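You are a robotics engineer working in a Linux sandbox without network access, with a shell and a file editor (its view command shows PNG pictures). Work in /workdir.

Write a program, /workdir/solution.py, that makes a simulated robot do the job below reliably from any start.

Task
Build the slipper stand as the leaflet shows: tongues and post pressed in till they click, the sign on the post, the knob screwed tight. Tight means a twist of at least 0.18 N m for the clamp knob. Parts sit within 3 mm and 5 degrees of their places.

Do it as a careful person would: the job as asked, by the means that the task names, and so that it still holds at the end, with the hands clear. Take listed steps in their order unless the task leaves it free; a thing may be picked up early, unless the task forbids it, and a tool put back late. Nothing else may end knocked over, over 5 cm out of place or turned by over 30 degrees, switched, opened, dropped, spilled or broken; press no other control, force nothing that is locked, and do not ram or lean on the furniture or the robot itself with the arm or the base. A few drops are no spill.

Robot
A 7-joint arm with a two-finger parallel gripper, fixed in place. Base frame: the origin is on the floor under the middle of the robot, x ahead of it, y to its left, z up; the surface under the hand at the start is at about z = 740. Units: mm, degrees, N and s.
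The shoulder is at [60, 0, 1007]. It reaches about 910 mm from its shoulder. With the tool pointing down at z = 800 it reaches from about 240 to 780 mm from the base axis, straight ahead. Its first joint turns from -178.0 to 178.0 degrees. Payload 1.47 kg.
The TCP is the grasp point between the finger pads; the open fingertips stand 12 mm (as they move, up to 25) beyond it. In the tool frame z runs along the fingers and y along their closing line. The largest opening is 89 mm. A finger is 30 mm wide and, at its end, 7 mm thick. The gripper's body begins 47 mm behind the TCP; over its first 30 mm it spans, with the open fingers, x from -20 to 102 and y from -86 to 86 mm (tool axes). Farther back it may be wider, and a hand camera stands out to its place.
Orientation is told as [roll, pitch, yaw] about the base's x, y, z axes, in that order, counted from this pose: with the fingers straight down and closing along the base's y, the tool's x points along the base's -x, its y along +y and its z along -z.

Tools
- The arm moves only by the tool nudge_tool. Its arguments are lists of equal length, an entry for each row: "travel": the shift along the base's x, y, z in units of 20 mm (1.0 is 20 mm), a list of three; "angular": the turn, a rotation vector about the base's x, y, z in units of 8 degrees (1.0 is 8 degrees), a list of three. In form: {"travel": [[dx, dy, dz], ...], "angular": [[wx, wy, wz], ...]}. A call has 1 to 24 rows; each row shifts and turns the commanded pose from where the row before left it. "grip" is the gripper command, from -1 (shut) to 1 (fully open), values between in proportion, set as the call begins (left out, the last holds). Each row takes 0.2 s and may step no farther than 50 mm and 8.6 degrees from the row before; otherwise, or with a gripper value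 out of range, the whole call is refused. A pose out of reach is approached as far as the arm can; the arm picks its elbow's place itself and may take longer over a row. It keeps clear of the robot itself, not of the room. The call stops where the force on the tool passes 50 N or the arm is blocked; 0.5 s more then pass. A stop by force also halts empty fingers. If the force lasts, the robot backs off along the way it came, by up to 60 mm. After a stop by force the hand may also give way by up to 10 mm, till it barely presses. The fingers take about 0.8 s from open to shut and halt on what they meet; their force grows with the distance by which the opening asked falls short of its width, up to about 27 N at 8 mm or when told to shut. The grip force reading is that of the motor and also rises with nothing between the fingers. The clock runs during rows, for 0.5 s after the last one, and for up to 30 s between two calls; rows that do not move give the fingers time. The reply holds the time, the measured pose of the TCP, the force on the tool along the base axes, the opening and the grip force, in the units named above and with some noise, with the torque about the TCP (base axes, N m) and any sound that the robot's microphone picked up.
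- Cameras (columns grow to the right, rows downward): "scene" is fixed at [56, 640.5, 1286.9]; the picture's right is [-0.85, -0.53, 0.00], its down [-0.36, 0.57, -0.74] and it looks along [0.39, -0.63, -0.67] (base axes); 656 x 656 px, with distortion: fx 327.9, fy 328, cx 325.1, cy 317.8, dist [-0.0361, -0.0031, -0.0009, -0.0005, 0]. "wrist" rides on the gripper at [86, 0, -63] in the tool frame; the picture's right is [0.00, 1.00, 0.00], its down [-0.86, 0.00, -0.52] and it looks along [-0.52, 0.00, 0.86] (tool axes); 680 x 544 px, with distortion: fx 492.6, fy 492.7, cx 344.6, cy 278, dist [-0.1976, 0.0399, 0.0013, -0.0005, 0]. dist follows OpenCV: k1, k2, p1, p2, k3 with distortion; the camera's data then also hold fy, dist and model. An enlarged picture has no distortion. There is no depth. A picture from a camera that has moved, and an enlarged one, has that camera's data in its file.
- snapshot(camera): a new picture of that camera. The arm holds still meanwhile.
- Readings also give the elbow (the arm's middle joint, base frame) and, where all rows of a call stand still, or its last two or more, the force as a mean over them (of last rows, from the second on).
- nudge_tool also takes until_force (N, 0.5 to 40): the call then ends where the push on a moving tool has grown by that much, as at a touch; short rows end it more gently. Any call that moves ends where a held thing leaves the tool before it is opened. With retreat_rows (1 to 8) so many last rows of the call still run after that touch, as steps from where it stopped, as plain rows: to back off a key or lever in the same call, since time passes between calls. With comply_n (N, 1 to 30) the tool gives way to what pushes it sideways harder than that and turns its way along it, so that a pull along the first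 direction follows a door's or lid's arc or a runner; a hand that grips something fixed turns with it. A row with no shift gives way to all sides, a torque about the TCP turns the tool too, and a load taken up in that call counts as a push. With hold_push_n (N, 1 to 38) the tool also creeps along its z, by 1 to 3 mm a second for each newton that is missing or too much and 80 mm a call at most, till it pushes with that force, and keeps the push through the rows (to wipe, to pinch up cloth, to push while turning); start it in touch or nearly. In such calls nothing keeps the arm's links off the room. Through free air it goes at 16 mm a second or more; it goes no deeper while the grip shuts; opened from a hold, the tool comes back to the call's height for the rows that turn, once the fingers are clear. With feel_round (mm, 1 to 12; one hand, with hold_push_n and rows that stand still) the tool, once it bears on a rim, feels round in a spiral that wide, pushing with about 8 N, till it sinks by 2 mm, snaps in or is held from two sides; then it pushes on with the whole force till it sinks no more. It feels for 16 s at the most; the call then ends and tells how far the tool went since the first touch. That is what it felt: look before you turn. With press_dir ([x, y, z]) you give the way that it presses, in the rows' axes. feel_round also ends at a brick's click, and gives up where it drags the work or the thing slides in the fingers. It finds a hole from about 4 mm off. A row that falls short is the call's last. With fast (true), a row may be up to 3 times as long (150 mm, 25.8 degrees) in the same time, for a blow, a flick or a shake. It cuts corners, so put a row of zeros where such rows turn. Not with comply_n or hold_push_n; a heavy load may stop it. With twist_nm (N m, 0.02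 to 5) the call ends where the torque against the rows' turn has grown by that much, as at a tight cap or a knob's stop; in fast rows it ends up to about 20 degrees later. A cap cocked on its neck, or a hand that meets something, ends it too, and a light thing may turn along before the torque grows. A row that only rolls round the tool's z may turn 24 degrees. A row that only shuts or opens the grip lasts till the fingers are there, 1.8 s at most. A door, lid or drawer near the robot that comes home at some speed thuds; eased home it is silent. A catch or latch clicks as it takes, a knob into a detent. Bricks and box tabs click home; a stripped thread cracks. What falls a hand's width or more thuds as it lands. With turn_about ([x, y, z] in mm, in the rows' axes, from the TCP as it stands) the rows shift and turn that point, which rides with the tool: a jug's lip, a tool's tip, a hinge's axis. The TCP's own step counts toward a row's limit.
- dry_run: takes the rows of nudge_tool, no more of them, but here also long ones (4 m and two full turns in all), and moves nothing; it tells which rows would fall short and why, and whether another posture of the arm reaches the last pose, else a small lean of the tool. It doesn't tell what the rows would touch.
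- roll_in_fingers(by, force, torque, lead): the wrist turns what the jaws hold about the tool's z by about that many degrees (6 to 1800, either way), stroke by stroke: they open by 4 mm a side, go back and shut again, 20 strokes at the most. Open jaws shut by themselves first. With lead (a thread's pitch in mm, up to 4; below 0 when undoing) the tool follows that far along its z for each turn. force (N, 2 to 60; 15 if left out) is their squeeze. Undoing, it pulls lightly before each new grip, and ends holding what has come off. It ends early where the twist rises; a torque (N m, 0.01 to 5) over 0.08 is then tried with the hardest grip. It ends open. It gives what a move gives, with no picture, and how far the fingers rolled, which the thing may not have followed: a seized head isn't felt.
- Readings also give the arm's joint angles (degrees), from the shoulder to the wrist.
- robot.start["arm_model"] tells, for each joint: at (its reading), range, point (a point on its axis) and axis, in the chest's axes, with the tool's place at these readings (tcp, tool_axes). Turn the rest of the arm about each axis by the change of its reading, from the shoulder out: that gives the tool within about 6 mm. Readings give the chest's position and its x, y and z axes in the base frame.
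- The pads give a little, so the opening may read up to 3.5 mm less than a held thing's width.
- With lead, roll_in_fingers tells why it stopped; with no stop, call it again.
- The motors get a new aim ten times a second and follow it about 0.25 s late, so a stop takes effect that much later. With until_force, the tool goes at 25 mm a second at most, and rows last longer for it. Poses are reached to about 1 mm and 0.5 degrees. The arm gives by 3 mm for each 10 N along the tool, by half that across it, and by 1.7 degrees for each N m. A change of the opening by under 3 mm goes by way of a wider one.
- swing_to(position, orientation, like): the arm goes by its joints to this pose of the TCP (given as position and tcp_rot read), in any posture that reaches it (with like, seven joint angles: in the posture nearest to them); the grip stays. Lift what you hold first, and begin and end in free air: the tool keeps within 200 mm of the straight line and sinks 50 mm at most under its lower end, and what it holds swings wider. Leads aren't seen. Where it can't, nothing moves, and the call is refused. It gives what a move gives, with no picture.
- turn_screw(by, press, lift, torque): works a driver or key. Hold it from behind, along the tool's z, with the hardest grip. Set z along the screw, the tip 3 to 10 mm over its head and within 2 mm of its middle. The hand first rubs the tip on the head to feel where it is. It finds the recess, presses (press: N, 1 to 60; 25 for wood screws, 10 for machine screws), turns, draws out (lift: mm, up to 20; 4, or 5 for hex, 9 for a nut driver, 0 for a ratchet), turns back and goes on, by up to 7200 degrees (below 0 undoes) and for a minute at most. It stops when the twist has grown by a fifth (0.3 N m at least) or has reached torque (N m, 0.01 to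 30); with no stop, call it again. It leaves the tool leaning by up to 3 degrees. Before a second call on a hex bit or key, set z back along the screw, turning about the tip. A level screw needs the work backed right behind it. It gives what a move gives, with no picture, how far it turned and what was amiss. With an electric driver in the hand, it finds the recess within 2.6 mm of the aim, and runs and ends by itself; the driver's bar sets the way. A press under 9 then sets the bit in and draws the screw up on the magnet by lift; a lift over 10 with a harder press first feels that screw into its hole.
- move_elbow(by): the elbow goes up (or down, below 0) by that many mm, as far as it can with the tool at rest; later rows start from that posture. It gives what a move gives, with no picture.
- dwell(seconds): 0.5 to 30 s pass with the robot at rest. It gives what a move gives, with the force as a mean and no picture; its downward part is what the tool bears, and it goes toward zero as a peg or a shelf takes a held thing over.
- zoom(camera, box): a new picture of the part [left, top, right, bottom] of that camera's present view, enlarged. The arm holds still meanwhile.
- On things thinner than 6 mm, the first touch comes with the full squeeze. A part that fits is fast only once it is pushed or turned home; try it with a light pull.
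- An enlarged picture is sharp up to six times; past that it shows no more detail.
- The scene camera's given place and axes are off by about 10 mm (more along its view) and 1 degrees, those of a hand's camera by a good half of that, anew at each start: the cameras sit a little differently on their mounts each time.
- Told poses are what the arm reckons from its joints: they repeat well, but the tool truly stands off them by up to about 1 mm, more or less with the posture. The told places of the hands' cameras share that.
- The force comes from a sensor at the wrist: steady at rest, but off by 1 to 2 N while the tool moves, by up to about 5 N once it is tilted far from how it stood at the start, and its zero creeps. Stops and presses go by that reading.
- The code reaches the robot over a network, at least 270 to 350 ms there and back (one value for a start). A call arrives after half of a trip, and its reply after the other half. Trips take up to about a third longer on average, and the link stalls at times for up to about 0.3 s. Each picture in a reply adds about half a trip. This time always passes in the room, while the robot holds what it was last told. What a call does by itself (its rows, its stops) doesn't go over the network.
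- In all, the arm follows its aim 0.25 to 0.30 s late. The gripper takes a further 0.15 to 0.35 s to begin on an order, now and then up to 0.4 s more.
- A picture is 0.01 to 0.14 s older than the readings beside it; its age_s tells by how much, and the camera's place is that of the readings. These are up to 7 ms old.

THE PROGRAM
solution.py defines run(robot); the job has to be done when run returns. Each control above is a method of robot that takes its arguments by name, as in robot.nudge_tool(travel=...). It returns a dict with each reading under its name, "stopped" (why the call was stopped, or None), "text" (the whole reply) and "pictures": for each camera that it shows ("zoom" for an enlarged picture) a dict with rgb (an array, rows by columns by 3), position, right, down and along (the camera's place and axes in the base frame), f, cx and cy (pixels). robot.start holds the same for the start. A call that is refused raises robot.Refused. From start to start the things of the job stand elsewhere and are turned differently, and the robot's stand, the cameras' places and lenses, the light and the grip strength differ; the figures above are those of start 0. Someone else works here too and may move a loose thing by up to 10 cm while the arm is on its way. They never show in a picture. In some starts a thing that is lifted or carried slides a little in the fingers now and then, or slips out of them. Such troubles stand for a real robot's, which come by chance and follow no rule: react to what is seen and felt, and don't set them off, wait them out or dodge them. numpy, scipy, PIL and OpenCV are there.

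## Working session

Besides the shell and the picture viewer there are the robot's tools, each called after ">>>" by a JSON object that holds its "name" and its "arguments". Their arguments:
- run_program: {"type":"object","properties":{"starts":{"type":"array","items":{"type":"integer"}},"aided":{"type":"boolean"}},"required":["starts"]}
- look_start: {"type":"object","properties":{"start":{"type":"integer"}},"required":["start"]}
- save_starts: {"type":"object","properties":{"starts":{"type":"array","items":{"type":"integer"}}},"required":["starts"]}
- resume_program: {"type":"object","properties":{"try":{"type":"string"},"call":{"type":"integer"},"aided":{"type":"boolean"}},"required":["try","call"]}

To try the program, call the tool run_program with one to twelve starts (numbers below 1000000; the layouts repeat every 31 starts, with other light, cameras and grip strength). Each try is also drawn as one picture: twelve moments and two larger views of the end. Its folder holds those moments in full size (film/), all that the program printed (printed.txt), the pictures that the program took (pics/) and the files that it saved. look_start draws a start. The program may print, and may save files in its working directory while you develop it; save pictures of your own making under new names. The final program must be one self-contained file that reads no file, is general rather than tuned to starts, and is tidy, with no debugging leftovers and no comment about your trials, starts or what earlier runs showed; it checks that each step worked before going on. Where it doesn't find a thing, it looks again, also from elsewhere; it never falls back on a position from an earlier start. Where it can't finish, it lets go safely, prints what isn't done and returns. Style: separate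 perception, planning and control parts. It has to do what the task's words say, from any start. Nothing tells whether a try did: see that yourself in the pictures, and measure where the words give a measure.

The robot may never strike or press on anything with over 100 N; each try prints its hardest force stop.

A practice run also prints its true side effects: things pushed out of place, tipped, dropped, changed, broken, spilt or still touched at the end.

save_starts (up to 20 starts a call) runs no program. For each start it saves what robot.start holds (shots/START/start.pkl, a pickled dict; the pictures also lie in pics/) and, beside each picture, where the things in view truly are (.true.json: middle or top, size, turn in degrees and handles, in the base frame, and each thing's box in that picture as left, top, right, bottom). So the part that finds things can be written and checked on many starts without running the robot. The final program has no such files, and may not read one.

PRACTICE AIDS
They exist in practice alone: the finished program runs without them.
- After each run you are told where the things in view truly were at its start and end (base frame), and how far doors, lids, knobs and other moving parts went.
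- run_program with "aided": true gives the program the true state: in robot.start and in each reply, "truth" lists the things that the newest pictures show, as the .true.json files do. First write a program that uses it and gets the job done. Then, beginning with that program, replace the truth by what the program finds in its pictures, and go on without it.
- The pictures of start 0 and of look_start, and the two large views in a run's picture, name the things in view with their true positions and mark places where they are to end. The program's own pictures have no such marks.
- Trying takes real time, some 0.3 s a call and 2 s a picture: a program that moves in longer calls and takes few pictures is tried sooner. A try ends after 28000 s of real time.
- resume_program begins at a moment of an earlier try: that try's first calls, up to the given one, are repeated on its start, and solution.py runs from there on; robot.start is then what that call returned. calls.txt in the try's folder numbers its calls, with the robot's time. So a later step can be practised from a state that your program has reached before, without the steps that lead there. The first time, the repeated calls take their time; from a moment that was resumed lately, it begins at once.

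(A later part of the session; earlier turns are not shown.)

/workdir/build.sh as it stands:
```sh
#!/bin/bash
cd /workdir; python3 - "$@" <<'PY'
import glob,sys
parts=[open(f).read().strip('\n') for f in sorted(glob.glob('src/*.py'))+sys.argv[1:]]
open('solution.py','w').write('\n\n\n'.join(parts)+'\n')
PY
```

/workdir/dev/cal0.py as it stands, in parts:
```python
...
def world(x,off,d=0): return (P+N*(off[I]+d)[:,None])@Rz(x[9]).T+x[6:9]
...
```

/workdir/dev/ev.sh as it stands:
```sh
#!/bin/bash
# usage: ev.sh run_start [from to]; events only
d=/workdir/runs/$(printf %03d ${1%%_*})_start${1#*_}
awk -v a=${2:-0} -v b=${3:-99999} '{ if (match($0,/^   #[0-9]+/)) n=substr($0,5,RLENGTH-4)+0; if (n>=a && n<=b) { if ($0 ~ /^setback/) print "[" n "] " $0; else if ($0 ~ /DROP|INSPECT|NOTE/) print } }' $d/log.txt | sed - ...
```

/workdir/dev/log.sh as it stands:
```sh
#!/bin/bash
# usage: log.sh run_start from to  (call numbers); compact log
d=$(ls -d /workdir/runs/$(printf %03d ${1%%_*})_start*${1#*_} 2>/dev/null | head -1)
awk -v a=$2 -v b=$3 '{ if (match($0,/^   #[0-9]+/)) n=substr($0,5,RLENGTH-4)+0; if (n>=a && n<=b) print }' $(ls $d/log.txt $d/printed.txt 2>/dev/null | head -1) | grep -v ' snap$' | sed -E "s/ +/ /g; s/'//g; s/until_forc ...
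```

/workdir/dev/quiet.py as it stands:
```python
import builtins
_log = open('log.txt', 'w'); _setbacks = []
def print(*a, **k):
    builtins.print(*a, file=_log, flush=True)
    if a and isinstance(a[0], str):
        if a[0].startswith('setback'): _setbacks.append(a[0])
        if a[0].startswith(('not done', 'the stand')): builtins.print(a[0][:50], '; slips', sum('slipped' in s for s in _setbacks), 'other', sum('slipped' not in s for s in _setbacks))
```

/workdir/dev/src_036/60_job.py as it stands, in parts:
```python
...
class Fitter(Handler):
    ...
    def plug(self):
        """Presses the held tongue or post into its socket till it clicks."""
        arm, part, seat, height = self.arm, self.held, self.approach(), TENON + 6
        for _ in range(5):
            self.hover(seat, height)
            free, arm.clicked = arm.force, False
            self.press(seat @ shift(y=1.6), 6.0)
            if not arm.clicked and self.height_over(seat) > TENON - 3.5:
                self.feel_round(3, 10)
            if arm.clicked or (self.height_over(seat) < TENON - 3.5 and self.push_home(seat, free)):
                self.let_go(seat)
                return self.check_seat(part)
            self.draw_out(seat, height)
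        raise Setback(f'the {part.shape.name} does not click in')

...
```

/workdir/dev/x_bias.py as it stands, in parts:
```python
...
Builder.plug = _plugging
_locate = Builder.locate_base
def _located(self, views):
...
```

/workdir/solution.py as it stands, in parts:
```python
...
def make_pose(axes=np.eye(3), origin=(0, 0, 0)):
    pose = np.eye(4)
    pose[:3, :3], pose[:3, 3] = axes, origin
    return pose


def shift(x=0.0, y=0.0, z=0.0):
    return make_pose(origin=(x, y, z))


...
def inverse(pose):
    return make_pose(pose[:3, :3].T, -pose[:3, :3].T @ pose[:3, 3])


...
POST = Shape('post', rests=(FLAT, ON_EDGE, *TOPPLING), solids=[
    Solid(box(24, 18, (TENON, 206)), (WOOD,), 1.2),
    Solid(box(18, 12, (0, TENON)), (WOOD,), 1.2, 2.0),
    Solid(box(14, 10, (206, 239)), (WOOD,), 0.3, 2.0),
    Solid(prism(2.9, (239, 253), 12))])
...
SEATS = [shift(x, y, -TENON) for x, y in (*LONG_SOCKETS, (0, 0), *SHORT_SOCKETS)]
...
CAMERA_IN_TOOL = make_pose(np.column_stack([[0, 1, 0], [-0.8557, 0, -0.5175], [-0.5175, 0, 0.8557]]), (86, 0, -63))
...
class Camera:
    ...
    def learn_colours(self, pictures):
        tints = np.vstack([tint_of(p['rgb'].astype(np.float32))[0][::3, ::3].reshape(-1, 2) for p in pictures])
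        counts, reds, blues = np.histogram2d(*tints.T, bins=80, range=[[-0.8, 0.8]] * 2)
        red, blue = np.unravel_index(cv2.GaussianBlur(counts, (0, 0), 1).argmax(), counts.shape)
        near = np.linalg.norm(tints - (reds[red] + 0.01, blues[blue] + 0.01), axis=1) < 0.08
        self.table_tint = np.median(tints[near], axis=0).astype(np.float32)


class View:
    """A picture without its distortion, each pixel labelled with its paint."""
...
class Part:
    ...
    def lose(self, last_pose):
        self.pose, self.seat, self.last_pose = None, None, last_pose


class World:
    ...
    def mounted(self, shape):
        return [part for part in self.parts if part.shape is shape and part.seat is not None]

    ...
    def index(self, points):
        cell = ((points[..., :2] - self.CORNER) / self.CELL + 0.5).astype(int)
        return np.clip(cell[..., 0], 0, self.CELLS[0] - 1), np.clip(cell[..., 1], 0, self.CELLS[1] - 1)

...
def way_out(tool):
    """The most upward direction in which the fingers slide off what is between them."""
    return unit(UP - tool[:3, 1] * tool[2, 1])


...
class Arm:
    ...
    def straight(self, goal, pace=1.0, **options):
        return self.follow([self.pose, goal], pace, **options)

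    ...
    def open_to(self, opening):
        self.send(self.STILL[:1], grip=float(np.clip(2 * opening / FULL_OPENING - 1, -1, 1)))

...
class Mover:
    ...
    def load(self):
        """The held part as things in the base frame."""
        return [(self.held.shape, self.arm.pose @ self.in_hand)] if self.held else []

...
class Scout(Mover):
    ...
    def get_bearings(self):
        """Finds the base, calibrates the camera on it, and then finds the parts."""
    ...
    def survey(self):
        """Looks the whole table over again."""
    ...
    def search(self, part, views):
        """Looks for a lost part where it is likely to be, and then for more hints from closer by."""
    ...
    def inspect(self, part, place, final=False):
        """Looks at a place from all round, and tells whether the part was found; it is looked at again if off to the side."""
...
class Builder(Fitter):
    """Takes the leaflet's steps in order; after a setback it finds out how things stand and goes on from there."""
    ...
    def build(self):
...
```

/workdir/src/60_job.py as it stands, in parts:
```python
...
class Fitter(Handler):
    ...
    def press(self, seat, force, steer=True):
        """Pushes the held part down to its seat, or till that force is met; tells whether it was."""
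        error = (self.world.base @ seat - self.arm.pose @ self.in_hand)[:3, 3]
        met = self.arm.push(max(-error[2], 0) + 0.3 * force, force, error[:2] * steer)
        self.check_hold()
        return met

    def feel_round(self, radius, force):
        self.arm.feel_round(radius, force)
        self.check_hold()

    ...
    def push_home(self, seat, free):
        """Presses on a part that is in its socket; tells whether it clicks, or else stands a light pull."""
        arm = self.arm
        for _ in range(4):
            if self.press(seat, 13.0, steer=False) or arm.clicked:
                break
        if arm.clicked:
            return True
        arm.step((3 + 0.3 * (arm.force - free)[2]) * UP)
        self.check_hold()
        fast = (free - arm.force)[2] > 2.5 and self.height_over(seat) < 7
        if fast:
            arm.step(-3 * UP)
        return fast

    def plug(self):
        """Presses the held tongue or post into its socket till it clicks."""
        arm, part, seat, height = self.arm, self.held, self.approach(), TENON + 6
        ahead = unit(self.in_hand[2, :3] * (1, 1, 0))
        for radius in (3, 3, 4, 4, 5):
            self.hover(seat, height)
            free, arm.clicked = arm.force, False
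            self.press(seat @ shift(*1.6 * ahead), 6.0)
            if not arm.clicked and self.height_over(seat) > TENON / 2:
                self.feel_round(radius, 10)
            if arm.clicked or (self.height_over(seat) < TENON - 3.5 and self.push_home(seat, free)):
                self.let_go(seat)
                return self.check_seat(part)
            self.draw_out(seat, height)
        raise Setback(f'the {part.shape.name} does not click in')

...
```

>>> {"name": "resume_program", "arguments": {"try": "036_start2043", "call": 306, "aided": true}}

```text
start 2043: the program crashed; ended at 664 s after 16 calls; force stops 0; side effects: none; picture: runs/041_start2043/film.png
truly, at the start (base frame, mm): slipper stand base middle [442.0, -110.0, 753.0], turned -34.0 degrees; slipper sign middle [661.0, -137.0, 758.0], turned 5.0 degrees; short tongue middle [553.0, -404.0, 746.0], turned -103.0 degrees; short tongue middle [629.0, 65.0, 746.0], turned -97.0 degrees; long tongue middle [665.0, 150.0, 746.0], turned -96.0 degrees; long tongue middle [666.0, -302.0, 746.0], turned -96.0 degrees; stand post middle [757.0, -96.0, 749.0], turned -177.0 degrees; clamp knob middle [841.0, 32.0, 754.0], turned -81.0 degrees; small nine tile middle [500.0, 255.0, 749.0], turned -78.0 degrees; small two tile middle [575.0, 255.0, 749.0], turned -65.0 degrees
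truly, at the end (base frame, mm): slipper stand base middle [442.0, -110.0, 753.0], turned -34.0 degrees; slipper sign middle [661.0, -137.0, 758.0], turned 5.0 degrees; short tongue middle [553.0, -404.0, 746.0], turned -103.0 degrees; short tongue middle [629.0, 65.0, 746.0], turned -97.0 degrees; long tongue middle [411.0, -38.0, 840.0], turned 147.0 degrees; long tongue middle [520.0, -112.0, 840.0], turned -34.0 degrees; stand post middle [349.0, -410.0, 752.0], turned 33.0 degrees; clamp knob middle [841.0, 32.0, 754.0], turned -81.0 degrees
Traceback (most recent call last):
  File "solution.py", line 2492, in run
    b.get_bearings(); b.done = {'finding the kit', 'laying out the parts'}
    ~~~~~~~~~~~~~~^^
  File "solution.py", line 2404, in g
    t = _time.process_time(); r = f(self, *a, **k)
                                  ~^^^^^^^^^^^^^^^
  File "solution.py", line 1835, in get_bearings
    raise Setback('the views of the base do not agree')
<run_path>.Setback: the views of the base do not agree
```

```bash
cd /workdir; cut -c1-220 runs/041_start2043/log.txt | grep -v "snap$" | tail -22; grep -n "def calibrate" -A32 src/20_perception.py
```

```text
   #1 nudge1 {'grip': -0.23423423423423417} t: 640.6 [379.4, -401.8, 774.8] [52.1, 0.0, 92.2] mf: [-0.33, -0.25, 0.6] w: 34.1 g: 0.0 q: [-36.9, 56.5, -0.3, 71.0, -30.0, 96.2, 59.5] 
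   #2 nudge5  t: 642.5 [415.1, -400.3, 802.6] [52.1, 0.0, 92.2] mf: [-0.11, -0.39, 0.57] w: 34.1 g: 0.1 q: [-34.3, 61.2, -0.8, 57.8, -28.8, 104.6, 56.8] 
   #3 nudge13  t: 645.8 [413.0, -400.0, 1027.3] [51.8, -0.1, 92.0] force: [-0.1, -0.6, 0.5] w: 34.1 g: 0.0 q: [-25.1, 61.2, -33.3, 27.0, -14.1, 130.2, 30.2] out of reach, approached as far as the arm can: row 10 (row 10:
   #4 swing0  t: 648.0 [387.8, -400.7, 1097.4] [7.5, 0.6, 120.4] force: [-0.1, -0.5, 0.5] w: 34.1 g: 0.1 q: [-27.5, 9.8, -22.4, 84.6, -3.8, 87.1, 10.3] 
   #5 swing0  t: 650.2 [372.7, -251.6, 1124.8] [0.2, 36.1, 146.0] force: [-0.3, -0.4, 0.5] w: 34.1 g: 0.1 q: [-40.4, -41.6, 0.0, 141.2, 5.1, 44.6, -8.8] 
   #7 swing0  t: 652.8 [546.3, -315.1, 1124.4] [0.0, 36.1, 150.0] force: [-0.1, -0.3, 0.1] w: 34.1 g: 0.1 q: [-36.8, -5.9, 3.2, 112.6, 4.0, 37.3, -5.9] 
   #9 swing0  t: 655.9 [630.0, -1.9, 1124.7] [0.4, 36.0, -179.9] force: [-0.1, -0.5, 0.6] w: 34.1 g: 0.0 q: [-2.0, -7.7, 1.8, 114.5, 0.0, 37.2, -0.1] 
   #11 swing0  t: 658.1 [545.1, 314.4, 1125.4] [-0.1, 36.1, -150.0] force: [0.1, -0.3, 0.2] w: 34.1 g: 0.0 q: [29.8, -6.1, 3.4, 112.7, -2.5, 37.4, 4.8] 
   #13 swing0  t: 661.2 [373.0, 251.4, 1124.5] [-0.1, 36.0, -146.2] force: [0.0, -0.3, 0.8] w: 34.1 g: 0.0 q: [39.8, -41.6, 0.4, 141.2, -4.9, 44.6, 8.8] 
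   #15 swing0  t: 663.7 [450.3, -0.0, 1125.5] [0.0, 36.1, -179.8] force: [-0.4, -0.5, 0.5] w: 34.1 g: 0.0 q: [3.0, -44.2, -2.3, 142.6, -2.8, 45.5, 1.9] 
  fit locate_base base d [-1.44 -2.78 -0.    0.    0.    2.72] seen 0.17 agree 0.59
  find_parts 2.0s [('post', None), ('short tongue', ([561.3, -394.8, 746.0], [-0.0, -1.0, -0.0])), ('short tongue', ([631.8, 78.0, 746.0], [0.0, -1.0, -0.0])), ('sign', ([662.2, -124.4, 758.0], [0.0, -0.0, 1.0])), ('knob
47:    def calibrated(self):
48-        return not np.allclose(self.mount, np.eye(4))
49-
50-    def learn_colours(self, pictures):
51-        tints = np.vstack([tint_of(p['rgb'].astype(np.float32))[0][::3, ::3].reshape(-1, 2) for p in pictures])
52-        counts, reds, blues = np.histogram2d(*tints.T, bins=80, range=[[-0.8, 0.8]] * 2)
53-        red, blue = np.unravel_index(cv2.GaussianBlur(counts, (0, 0), 1).argmax(), counts.shape)
54-        near = np.linalg.norm(tints - (reds[red] + 0.01, blues[blue] + 0.01), axis=1) < 0.08
55-        self.table_tint = np.median(tints[near], axis=0).astype(np.float32)
56-
57-
58-class View:
59-    """A picture without its distortion, each pixel labelled with its paint."""
60-
61-    def __init__(self, camera, picture, tool, opening):
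62-        self.camera, self.tool, self.opening = camera, tool, opening
63-        axes = np.column_stack([picture['right'], picture['down'], picture['along']])
64-        self.told = make_pose(Rotation.from_matrix(axes).as_matrix(), picture['position'])
65-        self.focal = picture['f']
66-        self._undistort(picture)
67-        self._label()
68-        self.mask_fingers()
69-
70-    def mask_fingers(self):
71-        fingers = self.mask([transform(self.tool, corners) for corners in finger_boxes(self.opening)])
72-        self.usable = self.inside & ~grow(fingers, 7 if self.camera.calibrated else 45)
73-
74-    def mask_load(self, things):
75-        self.usable &= ~self.cover(things, 25)
76-        return self
77-
78-    def _undistort(self, picture):
79-        height, width = picture['rgb'].shape[:2]
--
298:def calibrate(camera, base, views):
299-    """Finds the camera's seat on the hand together with the base's pose, from views near and far.
300-
301-    Each view may be off by the arm's own small error. Returns the pose and how many views bore it out.
302-    """
303-    prior = np.zeros((12, 12))
304-    prior[:6, :6] = stiffness((20, 20, 5, 0.02, 0.02, 20), np.eye(3))
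305-    prior[6:, 6:] = stiffness((6, 6, 9, 0.7, 0.7, 0.7), np.eye(3))
306-    step, about = np.zeros(12), base[:3, 3]
307-    camera.mount = np.eye(4)
308-    for reach in (12.0, 4.0, 2.0):
309-        system, target, good = prior.copy(), -prior @ step, 0
310-        pose = twist(step[:6], about) @ base
311-        for view in views:
312-            rough = fit_pose(BASE, pose, [view], (10, 10, 6, 0.5, 0.5, 3), reach=reach)
313-            if rough.seen < 0.2 or rough.agreement < 0.7:
314-                continue
315-            edges = Edges(view, BASE, rough.pose, (), 1.2)
316-            drift = transform(pose @ inverse(rough.pose), edges.points) - edges.points
317-            on_arm = -edges.jacobian(view.eye) @ np.kron(np.eye(2), view.pose[:3, :3])
318-            jacobian = np.column_stack([on_arm, edges.jacobian(about), on_arm, edges.offset - (edges.gradient() * drift).sum(1)])
319-            normal = jacobian.T * edges.weights(1.2) @ jacobian
320-            normal = normal[6:, 6:] - normal[6:, :6] @ np.linalg.solve(normal[:6, :6] + stiffness(ARM_ERROR, np.eye(3)), normal[:6, 6:])
321-            system, target, good = system + normal[:12, :12], target + normal[:12, 12], good + 1
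322-        step += np.linalg.solve(system, target)
323-        camera.mount = twist(step[6:])
324-    for view in views:
325-        view.mask_fingers()
326-    return twist(step[:6], about) @ base, good
327-
328-
329-def overlap(backdrop, shape, pose):
330-    """How well a shape matches the patch of its paint that it lies on (1 is perfect), and how much of it shows."""
```

```bash
cd /workdir && python3 - <<'E'
s=open('dev/x_bias.py').read()
s=s[:s.index('_locate = ')]+'''
import glob, json, re
def _pic(f):
    d = json.load(open(f[:-4] + '.json')); d['rgb'] = cv2.imread(f)[..., ::-1].copy(); return d
def _view(cam, f):
    d = _pic(f); told = make_pose(Rotation.from_matrix(np.column_stack([d['right'], d['down'], d['along']])).as_matrix(), d['position'])
    return View(cam, d, told @ inverse(CAMERA_IN_TOOL), 88.8)
def rebuild(b):
    P = sorted(glob.glob('/workdir/runs/036_start2043/pics/*_wrist.png'), key=lambda p: int(re.search(r'(\\d+)_wrist', p).group(1)))[1:]
    b.camera.learn_colours([_pic(f) for f in P[:6]])
    b.first_survey = lambda: [_view(b.camera, f) for f in P[:6]]
    b.look_round = lambda *a: [_view(b.camera, f) for f in P[6:10]]
    b.get_bearings(); del b.first_survey, b.look_round
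    for p, seat in zip(b.world.parts[:2], SEATS): p.pose, p.seat = None, seat
    b.world.parts[2].lose(None); b.done = {'finding the kit', 'laying out the parts'}
_left = Builder.steps_left
Builder.steps_left = lambda self: [] if self.world.mounted(POST) or self.robot.n > 200 else _left(self)
def run(robot):
    now, robot.start = robot.start, pickle.load(open('/workdir/shots/2043/start.pkl', 'rb'))
    b = Builder(robot); arm = b.arm; arm.reading = now
    arm.open_to(34); arm.straight(shift(*45 * way_out(arm.pose)) @ arm.pose, 0.6)
    rebuild(b)
    b.inspect(b.world.parts[2], np.array([348., -410, 752])); b.survey()
    b.build()
'''
open('dev/x_bias.py','w').write(s)
E
./build.sh dev/hooks.py dev/quiet.py dev/x_bias.py; cd /tmp && OMP_NUM_THREADS=1 python3 - <<'E'
import runpy,pickle,types
g=runpy.run_path('/workdir/solution.py')
r=types.SimpleNamespace(start=pickle.load(open('/workdir/shots/2043/start.pkl','rb')),Refused=KeyError)
b=g['Builder'](r); g['rebuild'](b); print(b.world.base[:3,3],[p.pose is None for p in b.world.parts])
E
```

```text
[ 440.57 -109.06  766.52] [True, True, True, False, False, False, False]
```

>>> {"name": "resume_program", "arguments": {"try": "036_start2043", "call": 306, "aided": true}}

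```text
start 2043: the program ran to its end; ended at 1094 s after 208 calls; force stops 0; side effects: none; picture: runs/042_start2043/film.png
truly, at the start (base frame, mm): slipper stand base middle [442.0, -110.0, 753.0], turned -34.0 degrees; slipper sign middle [661.0, -137.0, 758.0], turned 5.0 degrees; short tongue middle [553.0, -404.0, 746.0], turned -103.0 degrees; short tongue middle [629.0, 65.0, 746.0], turned -97.0 degrees; long tongue middle [665.0, 150.0, 746.0], turned -96.0 degrees; long tongue middle [666.0, -302.0, 746.0], turned -96.0 degrees; stand post middle [757.0, -96.0, 749.0], turned -177.0 degrees; clamp knob middle [841.0, 32.0, 754.0], turned -81.0 degrees; small nine tile middle [500.0, 255.0, 749.0], turned -78.0 degrees; small two tile middle [575.0, 255.0, 749.0], turned -65.0 degrees
truly, at the end (base frame, mm): slipper stand base middle [442.0, -110.0, 753.0], turned -34.0 degrees; slipper sign middle [661.0, -137.0, 758.0], turned 5.0 degrees; short tongue middle [553.0, -404.0, 746.0], turned -103.0 degrees; short tongue middle [629.0, 65.0, 746.0], turned -97.0 degrees; long tongue middle [411.0, -38.0, 840.0], turned 147.0 degrees; long tongue middle [520.0, -112.0, 840.0], turned -34.0 degrees; stand post middle [442.0, -110.0, 876.0], turned 146.0 degrees; clamp knob middle [841.0, 32.0, 754.0], turned -81.0 degrees; small nine tile middle [500.0, 255.0, 749.0], turned -78.0 degrees; small zero tile middle [500.0, 330.0, 749.0], turned -155.0 degrees; small seven tile middle [500.0, 400.0, 749.0], turned -70.0 degrees; small two tile middle [575.0, 255.0, 749.0], turned -65.0 degrees; small six tile middle [575.0, 330.0, 749.0], turned -105.0 degrees
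the stand is built ; slips 1 other 1
```

```bash
cd /workdir; dev/ev.sh 42_2043; grep -n "^==" runs/042_start2043/log.txt; dev/log.sh 42_2043 0 999 200 | grep -E "uf: (6.0|13)|feel_round|heard|setback|^==" | cut -c1-260
```

```text
 I 12 post True at [ 346 -409 752.] true ([347, -410, 752], 90, 1.2) tilt 90 up [-1 0 0.]
[36] the post slipped
 I 66 post True at [ 390 -360 749.] true ([391, -361, 749], 90, 1.4) tilt 90 up [-0 -1 0.]
[128] the post does not click in
35:== mount post at call 26
49:== recover  at call 36
84:== mount post at call 66
95:== plug  at call 74
208:== recover  at call 128
265:== mount post at call 167
276:== plug  at call 175
== mount post at call 26
setback while mounting the post: the post slipped out of the fingers
== recover at call 36
== mount post at call 66
== plug at call 74
 #85 n12 {uf: 6.0} [420.6, -135.3, 896.8] [0.1, -44.4, 55.8] force: [0.0, -0.3, 0.7] w: 24.0 q: [-41.0, -4.6, -1.6, 141.2, 50.6, 63.4, 49.6] STOPPED
 #86 n4 {hold_push_n: 10, feel_round: 3, press_dir: [0, 0, -1]} [421.4, -138.0, 894.0] [-0.8, -44.7, 57.6] mf: [-0.11, -1.07, 7.57] w: 24.0 q: [-40.1, -3.4, -2.8, 140.4, 50.5, 63.7, 47.8] the tool wen
 #87 n7 {uf: 13.0} [423.1, -141.5, 892.5] [-1.1, -45.1, 56.5] force: [0.0, -0.3, -0.3] w: 24.0 q: [-40.1, -3.1, -3.1, 140.6, 51.6, 63.0, 47.6] STOPPED
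 #94 n13 {uf: 6.0} [421.6, -134.6, 893.9] [-4.7, -42.6, 58.5] force: [-0.3, -0.7, 1.4] w: 24.0 q: [-39.0, -6.9, -2.2, 144.0, 52.1, 58.8, 47.6] STOPPED
 #95 n4 {hold_push_n: 10, feel_round: 3, press_dir: [0, 0, -1]} [421.0, -133.8, 891.3] [-4.7, -42.9, 58.5] mf: [-0.47, -0.94, 7.58] w: 24.0 q: [-38.1, -6.6, -3.0, 144.2, 52.5, 58.6, 47.1] the tool wen
 #96 n7 {uf: 13.0} [422.8, -136.1, 883.9] [-5.8, -43.8, 60.0] force: [-0.7, -1.9, 19.9] w: 24.4 q: [-38.1, -4.6, -3.5, 143.7, 53.9, 58.7, 44.0] 
 #97 n4 {uf: 13.0} [422.6, -136.7, 877.7] [-5.6, -43.8, 59.9] force: [0.0, -2.1, 19.8] w: 24.4 q: [-38.1, -3.6, -3.5, 143.7, 54.5, 58.2, 43.1] 
 #98 n2 {uf: 13.0} [422.6, -136.4, 873.8] [-5.7, -43.8, 60.0] force: [-0.2, -1.7, 20.0] w: 24.4 q: [-38.0, -3.1, -3.5, 143.9, 54.9, 57.8, 42.4] 
 #99 n2 {uf: 13.0} [422.6, -136.2, 869.7] [-5.7, -43.8, 59.9] force: [-0.4, -1.5, 19.8] w: 24.4 q: [-37.9, -2.6, -3.5, 144.0, 55.3, 57.3, 41.9] 
 #104 n12 {uf: 6.0} [419.4, -136.3, 879.9] [-4.7, -43.3, 59.1] force: [0.3, -0.4, 0.0] w: 24.0 q: [-37.7, -4.5, -4.0, 144.1, 53.3, 58.4, 44.6] 
 #105 n2 {uf: 13.0} [419.1, -136.1, 876.1] [-4.7, -43.3, 59.0] force: [0.0, -0.4, -0.3] w: 24.0 q: [-37.6, -4.0, -4.0, 144.2, 53.7, 58.0, 44.0] 
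 #106 n2 {uf: 13.0} [419.5, -136.6, 872.6] [-4.7, -43.3, 59.1] force: [-0.1, -0.3, -0.3] w: 24.0 q: [-37.6, -3.5, -4.0, 144.2, 54.1, 57.6, 43.4] 
 #107 n2 {uf: 13.0} [419.6, -136.6, 869.7] [-4.7, -43.4, 59.1] force: [-0.4, -0.3, 2.9] w: 24.0 q: [-37.6, -2.9, -4.0, 144.2, 54.4, 57.5, 42.9] 
 #108 n2 {uf: 13.0} [419.9, -137.7, 869.2] [-4.8, -43.8, 59.1] force: [-1.4, -0.9, 11.2] w: 24.4 q: [-37.7, -2.5, -4.2, 144.0, 54.8, 57.8, 42.3] 
 #113 n12 {uf: 6.0} [421.2, -135.1, 882.1] [-4.5, -42.5, 58.9] force: [0.0, -0.8, -0.1] w: 24.4 q: [-37.0, -5.0, -3.9, 144.0, 52.7, 57.8, 45.9] 
 #114 n2 {uf: 13.0} [421.7, -135.1, 878.9] [-4.5, -42.5, 58.9] force: [0.1, -0.6, 0.0] w: 24.4 q: [-36.9, -4.6, -3.9, 144.0, 53.1, 57.4, 45.4] 
 #115 n2 {uf: 13.0} [421.4, -135.0, 874.0] [-4.5, -42.5, 58.9] force: [0.2, -0.6, -0.3] w: 24.4 q: [-36.8, -3.9, -3.9, 144.2, 53.5, 57.0, 44.6] 
 #116 n2 {uf: 13.0} [421.4, -134.9, 870.8] [-4.5, -42.5, 58.9] force: [-0.1, -0.5, 0.1] w: 24.4 q: [-36.8, -3.4, -3.9, 144.2, 53.9, 56.6, 44.1] 
 #117 n2 {uf: 13.0} [421.4, -136.1, 870.1] [-4.5, -42.7, 58.9] force: [-0.6, -0.5, 6.7] w: 24.4 q: [-36.8, -3.0, -4.1, 144.0, 53.9, 56.8, 43.8] 
 #122 n13 {uf: 6.0} [423.5, -132.6, 882.4] [-4.9, -41.7, 58.8] force: [-0.3, -0.8, -0.4] w: 24.4 q: [-36.1, -5.7, -3.8, 144.5, 52.8, 56.4, 46.7] 
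 #123 n2 {uf: 13.0} [423.0, -132.5, 877.8] [-4.9, -41.7, 58.8] force: [0.1, -0.7, -0.2] w: 24.4 q: [-36.0, -5.2, -3.8, 144.8, 53.3, 55.9, 46.0] 
 #124 n2 {uf: 13.0} [423.1, -132.4, 874.1] [-5.0, -41.7, 58.8] force: [-0.2, -0.7, -0.2] w: 24.4 q: [-35.9, -4.7, -3.8, 144.8, 53.7, 55.5, 45.4] 
 #125 n2 {uf: 13.0} [423.3, -132.9, 870.6] [-4.9, -41.7, 58.8] force: [-0.3, -0.6, 0.9] w: 24.4 q: [-35.9, -4.1, -3.8, 144.8, 54.1, 55.2, 44.8] 
 #126 n2 {uf: 13.0} [423.7, -134.5, 870.2] [-4.6, -42.0, 58.8] force: [-1.8, -0.2, 8.7] w: 24.4 q: [-36.0, -3.3, -4.0, 144.2, 53.9, 55.9, 44.7] 
setback while mounting the post: the post does not click in
== recover at call 128
== mount post at call 167
== plug at call 175
 #187 n13 {uf: 6.0} [428.8, -123.3, 877.9] [-0.4, -40.2, 56.2] force: [-0.7, -0.6, 1.0] w: 24.0 q: [-34.8, -4.2, -2.7, 143.0, 50.4, 56.5, 51.7] STOPPED
 #188 n4 {hold_push_n: 10, feel_round: 3, press_dir: [0, 0, -1]} [428.1, -124.4, 876.3] [-1.1, -40.5, 58.7] mf: [-0.59, -0.02, 7.71] w: 24.0 q: [-34.1, -3.3, -3.8, 142.3, 49.8, 57.4, 49.7] the tool we
 #189 n7 {uf: 13.0} [427.4, -125.2, 876.0] [-0.9, -40.2, 58.6] force: [-0.5, -0.5, 1.1] w: 24.0 q: [-34.1, -3.3, -3.9, 142.2, 49.5, 57.4, 50.0] STOPPED
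 #194 n12 {uf: 6.0} [429.1, -126.1, 875.8] [0.0, -41.1, 55.7] force: [-0.5, -0.5, 1.3] w: 24.0 q: [-34.0, -3.2, -4.3, 142.6, 51.1, 57.1, 50.8] STOPPED
 #195 n4 {hold_push_n: 10, feel_round: 3, press_dir: [0, 0, -1]} [430.5, -127.6, 859.4] [-0.3, -41.5, 56.6] mf: [-1.49, -0.03, 6.72] w: 24.0 q: [-33.7, -0.3, -4.5, 142.2, 52.8, 56.0, 47.5] the tool we
```

```bash
cd /workdir && grep -o "the tool wen.*" runs/042_start2043/log.txt | cut -c1-330; echo; grep -h -o "the tool wen.*" runs/03[03]*/log.txt runs/029*/log.txt | cut -c1-200 | head -14; dev/log.sh 42_2043 99 104 200 | cut -c1-120 | head -30
```

```text
the tool went since the first touch: [-0.1, -1.7, -2.4] 
the tool went since the first touch: [-0.4, 1.5, -2.4] 
the tool went since the first touch: [-1.2, -0.6, -1.5] 
the tool went since the first touch: [1.2, -1.1, -16.1] heard: snap stopped in row 4: it sank and bears again, or is held from two sides; the commanded pose is now the measured one STOPPED

the tool went since the first touch: [-0.9, 0.5, -0.9] heard: snap stopped in row 4: it sank and bears again, or is held from two sides; the commanded pose is now the measured one STOPPED
the tool went since the first touch: [-1.4, 0.9, -15.2] heard: snap stopped in row 4: it sank and bears again, or is held from two sides; the commanded pose is now the measured one STOPPED
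the tool went since the first touch: [0.5, -0.1, -0.1] 
the tool went since the first touch: [1.4, -0.5, -5.2] stopped in row 4: it sank and bears again, or is held from two sides; the commanded pose is now the measured one STOPPED
the tool went since the first touch: [-0.6, 0.9, -15.2] heard: snap stopped in row 4: it sank and bears again, or is held from two sides; the commanded pose is now the measured one STOPPED
the tool went since the first touch: [-2.9, 0.5, -15.4] heard: snap stopped in row 4: it sank and bears again, or is held from two sides; the commanded pose is now the measured one STOPPED
the tool went since the first touch: [-0.1, -0.8, -1.1] heard: snap stopped in row 4: it sank and bears again, or is held from two sides; the commanded pose is now the measured one STOPPED
the tool went since the first touch: [-0.9, 0.5, -31.5] stopped in row 4: it sank and bears again, or is held from two sides; the commanded pose is now the measured one STOPPED
the tool went since the first touch: [-1.1, 0.0, -1.2] heard: snap stopped in row 4: it sank and bears again, or is held from two sides; the commanded pose is now the measured one STOPPED
the tool went since the first touch: [-0.6, -0.8, -15.5] heard: snap stopped in row 4: it sank and bears again, or is held from two sides; the commanded pose is now the measured one STOPPED
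the tool went since the first touch: [-0.5, -0.8, -15.0] heard: snap stopped in row 4: it sank and bears again, or is held from two sides; the commanded pose is now the measured one STOPPED
the tool went since the first touch: [-0.5, -1.4, -1.5] heard: snap stopped in row 4: it sank and bears again, or is held from two sides; the commanded pose is now the measured one STOPPED
the tool went since the first touch: [-0.4, 0.1, -1.1] heard: snap stopped in row 4: it sank and bears again, or is held from two sides; the commanded pose is now the measured one STOPPED
the tool went since the first touch: [-0.3, -0.1, -1.0] heard: snap stopped in row 4: it sank and bears again, or is held from two sides; the commanded pose is now the measured one STOPPED
 #99 n2 {uf: 13.0} [422.6, -136.2, 869.7] [-5.7, -43.8, 59.9] force: [-0.4, -1.5, 19.8] w: 24.4 q: [-37.9, -2.6, -3.5, 1
 #100 n4 [420.3, -132.7, 870.0] [-5.1, -42.9, 59.7] mf: [0.77, -1.37, 3.24] w: 24.0 q: [-37.6, -3.5, -3.2, 144.7, 54.5, 
 #101 n12 {uf: 8} [420.7, -131.6, 902.3] [-4.7, -42.8, 59.5] mf: [0.06, -0.45, 0.07] w: 24.0 q: [-37.8, -8.0, -3.4, 143.
 #102 n4 {uf: 8} [418.7, -136.9, 904.2] [-4.7, -43.3, 59.0] mf: [-0.28, -0.75, -0.36] w: 24.0 q: [-38.3, -7.8, -4.1, 143
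 fit feel_out post d [ 1.42 -0.11 0.01 0.95 -0.52 -0.39] seen 0.47 agree 0.71
 fit feel_out post d [ 1.53 0.65 -0.59 1.48 -0.6 -0.27] seen 0.47 agree 0.73
 fit feel_out post d [ 1.37 0.19 -0.44 1.44 -0.57 -0.29] seen 0.44 agree 0.70
 fit feel_out post d [ 1.65 0.54 -1.48 1.28 -0.6 -0.21] seen 0.51 agree 0.64
 fit feel_out post d [ 1.44 6.6 0.95 4.36 -0.58 -0.11] seen 0.47 agree 0.73
 fit feel_out post d [ 1.65 -3.31 6.7 0.07 -0.72 -0.79] seen 0.45 agree 0.71
 fit feel_out post d [ 1.04 7.7 -3.99 3.5 -0.27 -0.06] seen 0.49 agree 0.69
 fit feel_out post d [ 1.87 -6.98 5.26 -1.25 -0.89 -0.66] seen 0.46 agree 0.71
 fit feel_out post d [ 0.24 12.68 -4.54 4.86 0.13 0.11] seen 0.53 agree 0.57
 fit feel_out post d [ 2.18 -12.91 13.87 -3.17 -1.33 -0.78] seen 0.42 agree 0.81
 fit feel_out post d [-1.36 16.11 -3.23 4.97 0.96 0.01] seen 0.46 agree 0.55
 fit feel_out post d [ 0.54 -2.15 4.8 2.46 -0.02 -0.94] seen 0.41 agree 0.51
 fit check_base base d [ 0.01 0.12 0.05 -0. -0. -0.02] seen 0.15 agree 1.00
 #104 n12 {uf: 6.0} [419.4, -136.3, 879.9] [-4.7, -43.3, 59.1] force: [0.3, -0.4, 0.0] w: 24.0 q: [-37.7, -4.5, -4.0, 14
```

```bash
cd /workdir && python3 - <<'E'
p='src/60_job.py'; s=open(p).read()
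s=s.replace("for radius in (3, 3, 4, 4, 5):","for lead in (1.6, 3.2, 0.0, 4.4, 1.6):").replace("self.press(seat @ shift(*1.6 * ahead), 6.0)","self.press(seat @ shift(*lead * ahead), 6.0)").replace("self.feel_round(radius, 10)","self.feel_round(3, 10)")
s=s.replace("""            if self.press(seat, 13.0, steer=False) or arm.clicked:
                break
""","""            spare = 14.0 - (arm.force - free)[2]
            if arm.clicked or spare < 2 or self.press(seat, spare, steer=False):
                break
""")
open(p,'w').write(s)
E
sed -i 's/^BIAS = .*/BIAS = (0, 0, 0)/' dev/x_bias.py; diff -r dev/src_036 src; ./build.sh dev/hooks.py dev/quiet.py dev/x_bias.py
```

```text
diff -r dev/src_036/10_models.py src/10_models.py
158,160c158,160
<     It looks alike when turned about z by period. Its rests are the ways to lay it down: the first is the
<     one it is mounted from, and each of the others is a step away from an earlier one. Its inks are the
<     paints that it has on its marks alone.
---
>     It looks alike when turned about z by period. Its rests are the ways to lay it down: each is either one
>     that it can be mounted from or a step away from an earlier one. Its inks are the paints that it has on
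>     its marks alone.
196c196
< POST = Shape('post', rests=(FLAT, *TOPPLING, ON_EDGE), solids=[
---
> POST = Shape('post', rests=(FLAT, ON_EDGE, *TOPPLING), solids=[
diff -r dev/src_036/40_planning.py src/40_planning.py
10a11,12
> # The axes that may point down as a part is taken for mounting, and how deep the fingers then go.
> DEPTHS = {LONG: [(Y, 11)], SHORT: [(Y, 11)], POST: [(Y, 16), (X, 20)]}
219,221c221,222
<     depth = min(shape.size[1] - 1.0, 16.0)
<     return [make_grip(shape, alike, Y, -X, slant, -station, depth, (slant - 48) / 10)
<             for slant, station in STATIONS[shape].items() for alike in shape.alike]
---
>     return [make_grip(shape, alike, down, np.cross(Z, down), slant, -station, depth, (slant - 48) / 10)
>             for down, depth in DEPTHS[shape] for slant, station in STATIONS[shape].items() for alike in shape.alike]
251a253,257
> def grips_from_above(grips, rest):
>     """Those of the grips that point down and close along the table when the part is in that rest."""
>     return [grip for grip in grips if grip.on(rest)[2, 2] < -0.3 and abs(grip.on(rest)[2, 1]) < 0.1]
> 
> 
266c272
<                 and min(release_height(shape, rest, inverse(grip.pose), grip.width) for rest in shape.rests[:rank]) < np.inf
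---
>                 and any(release_height(shape, rest, inverse(grip.pose), grip.width) < np.inf for rest in shape.rests[:rank])
406c412,413
<             poses, costs = self.spots(part, rest, transform(part.pose, shape.middle), 130 if rank else berth)
---
>             direct = grips_from_above(finals, rest)
>             poses, costs = self.spots(part, rest, transform(part.pose, shape.middle), berth if direct else 130)
408,410c415,418
<                 onward = onward_grips(shape, rank) if rank else finals[::1 + len(finals) // 6]
<                 costs += np.min([self._taking_costs(grip, poses, obstacles_then) for grip in onward], axis=0)
<             move = self._carry(part, [(cost + heights[grip] / 4, grip, heights[grip]) for cost, grip in picks], poses, costs + 10 * rank)
---
>                 onward = direct[::1 + len(direct) // 6] or onward_grips(shape, rank)
>                 costs += np.min([self._taking_costs(grip, poses, obstacles_then) for grip in onward], axis=0, initial=np.inf)
>             picks = [(cost + heights[grip] / 4, grip, heights[grip]) for cost, grip in picks]
>             move = self._carry(part, picks, poses, costs + (0 if direct else 10 * rank))
diff -r dev/src_036/60_job.py src/60_job.py
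472c472,473
<             if self.press(seat, 13.0, steer=False) or arm.clicked:
---
>             spare = 14.0 - (arm.force - free)[2]
>             if arm.clicked or spare < 2 or self.press(seat, spare, steer=False):
486c487,488
<         for _ in range(5):
---
>         ahead = unit(self.in_hand[2, :3] * (1, 1, 0))
>         for lead in (1.6, 3.2, 0.0, 4.4, 1.6):
489,490c491,492
<             self.press(seat @ shift(y=1.6), 6.0)
<             if not arm.clicked and self.height_over(seat) > TENON - 3.5:
---
>             self.press(seat @ shift(*lead * ahead), 6.0)
>             if not arm.clicked and self.height_over(seat) > TENON / 2:
```

>>> {"name": "resume_program", "arguments": {"try": "036_start2043", "call": 306, "aided": true}}

```text
start 2043: the program ran to its end; ended at 955 s after 137 calls; force stops 0; side effects: none; picture: runs/043_start2043/film.png
truly, at the start (base frame, mm): slipper stand base middle [442.0, -110.0, 753.0], turned -34.0 degrees; slipper sign middle [661.0, -137.0, 758.0], turned 5.0 degrees; short tongue middle [553.0, -404.0, 746.0], turned -103.0 degrees; short tongue middle [629.0, 65.0, 746.0], turned -97.0 degrees; long tongue middle [665.0, 150.0, 746.0], turned -96.0 degrees; long tongue middle [666.0, -302.0, 746.0], turned -96.0 degrees; stand post middle [757.0, -96.0, 749.0], turned -177.0 degrees; clamp knob middle [841.0, 32.0, 754.0], turned -81.0 degrees; small nine tile middle [500.0, 255.0, 749.0], turned -78.0 degrees; small two tile middle [575.0, 255.0, 749.0], turned -65.0 degrees
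truly, at the end (base frame, mm): slipper stand base middle [442.0, -110.0, 753.0], turned -34.0 degrees; slipper sign middle [661.0, -137.0, 758.0], turned 5.0 degrees; short tongue middle [553.0, -404.0, 746.0], turned -103.0 degrees; short tongue middle [629.0, 65.0, 746.0], turned -97.0 degrees; long tongue middle [411.0, -38.0, 840.0], turned 147.0 degrees; long tongue middle [520.0, -112.0, 840.0], turned -34.0 degrees; stand post middle [442.0, -110.0, 876.0], turned -34.0 degrees; clamp knob middle [841.0, 32.0, 754.0], turned -81.0 degrees; small nine tile middle [500.0, 255.0, 749.0], turned -78.0 degrees; small zero tile middle [500.0, 330.0, 749.0], turned -155.0 degrees; small seven tile middle [500.0, 400.0, 749.0], turned -70.0 degrees; small two tile middle [575.0, 255.0, 749.0], turned -65.0 degrees; small six tile middle [575.0, 330.0, 749.0], turned -105.0 degrees
the stand is built ; slips 2 other 0
```

```bash
cd /workdir && dev/ev.sh 43_2043; dev/log.sh 43_2043 0 999 260 | grep -E "uf: (6.0|1[2-5]\.[0-9])|feel_round|heard|setback|^==|grip: -1" | sed -E 's/q: \[[^]]*\]//' | cut -c1-200; echo; dev/log.sh 43_2043 26 38 220 | sed -E 's/q: \[[^]]*\]//'; ./build.sh; cp solution.py dev/sol_044.py
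```

```text
 I 12 post True at [ 346 -409 752.] true ([347, -410, 752], 90, 1.1) tilt 90 up [-1 0 0.]
[36] the post slipped
 I 66 post True at [ 412 -398 749.] true ([414, -399, 749], 90, 2.0) tilt 90 up [-0 -1 0.]
[78] the post slipped
 I 107 post True at [ 454 -327 750.] true ([455, -328, 749], 90, 1.3) tilt 90 up [-0 1 -0.]
== mount post at call 26
 #33 n1 {grip: -1.0} [346.4, -402.8, 767.4] [-0.3, -0.3, 92.0] mf: [-0.03, -0.66, 0.58] w: 18.0  
setback while mounting the post: the post slipped out of the fingers
== recover at call 36
== mount post at call 66
 #73 n1 {grip: -1.0} [414.1, -391.4, 766.3] [0.0, -0.1, -103.2] mf: [0.42, -0.58, 0.54] w: 24.0  
setback while mounting the post: the post slipped out of the fingers
== recover at call 78
== mount post at call 107
 #115 n1 {grip: -1.0} [451.5, -328.5, 770.9] [-0.5, 47.9, -150.3] mf: [-0.18, -0.58, 0.78] w: 24.0  
== plug at call 116
 #126 n12 {uf: 6.0} [430.2, -128.1, 881.1] [0.2, -42.4, 55.9] force: [-0.8, -0.7, 4.1] w: 24.0  
 #127 n2 {uf: np.float64(9.59)} [430.1, -128.0, 880.1] [0.2, -42.5, 56.0] force: [-3.5, 1.6, 10.4] w: 24.0  heard: snap 

 fit survey base d [ 0.02 -0.12 0. 0. 0. -0.05] seen 0.22 agree 0.87
 survey 3.4s []
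== mount post at call 26
 taking 3.7s (array([-15.1 , 0. , 120. , 127.28, 0. , 127.28]), np.float64(44.0), np.float64(5.64), array([ 603.56, -247.97, 752.52, 111.63, 27.83, -111.63]))
 #27 swing0 [529.9, -0.7, 1160.5] [0.0, 36.0, -179.8] force: [-0.2, -0.1, 0.9] w: 34.1  
 #28 n1 {grip: -0.00} [529.9, -0.7, 1160.4] [0.0, 36.0, -179.8] mf: [-0.37, -0.2, 0.68] w: 44.0  
 #29 swing0 [346.8, -402.1, 813.2] [0.1, 0.1, 92.5] force: [0.1, -0.2, 0.6] w: 44.0  
 fit sight post d [-0. -0.13 0.52 0.02 -0. 0. ] seen 0.76 agree 0.99
 #31 n4 [344.9, -404.4, 797.5] [0.0, 0.1, 92.5] mf: [-0.06, -0.57, 0.64] w: 44.0  
 #32 n9 {uf: 5} [346.3, -402.7, 767.1] [-0.2, -0.3, 92.0] mf: [0.05, -0.72, 0.78] w: 44.0  
 #33 n1 {grip: -1.0} [346.4, -402.8, 767.4] [-0.3, -0.3, 92.0] mf: [-0.03, -0.66, 0.58] w: 18.0  
 #34 n8 {uf: 12} [346.4, -403.2, 797.2] [-0.3, -0.3, 92.0] mf: [-0.09, -0.19, -0.29] w: 18.0  
 #35 swing0 [426.3, -361.8, 817.1] [-0.1, -0.1, 59.9] force: [-0.2, -0.2, 0.7] w: 0.0  stopped: the held thing left the tool; the commanded pose is now the measured one STOPP
 #36 n1 {grip: -0.63} [426.3, -361.8, 817.1] [-0.1, -0.1, 59.9] mf: [-0.25, -0.18, 0.71] w: 16.1  
setback while mounting the post: the post slipped out of the fingers
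== recover at call 36
 #37 n8 {uf: 15} [426.3, -361.3, 877.0] [-0.1, -0.1, 59.9] mf: [-0.23, -0.42, 0.62] w: 16.1  
 #38 swing0 [449.2, -341.8, 1023.3] [-12.7, 13.0, 101.1] force: [-0.1, -0.9, 1.1] w: 16.1  
```

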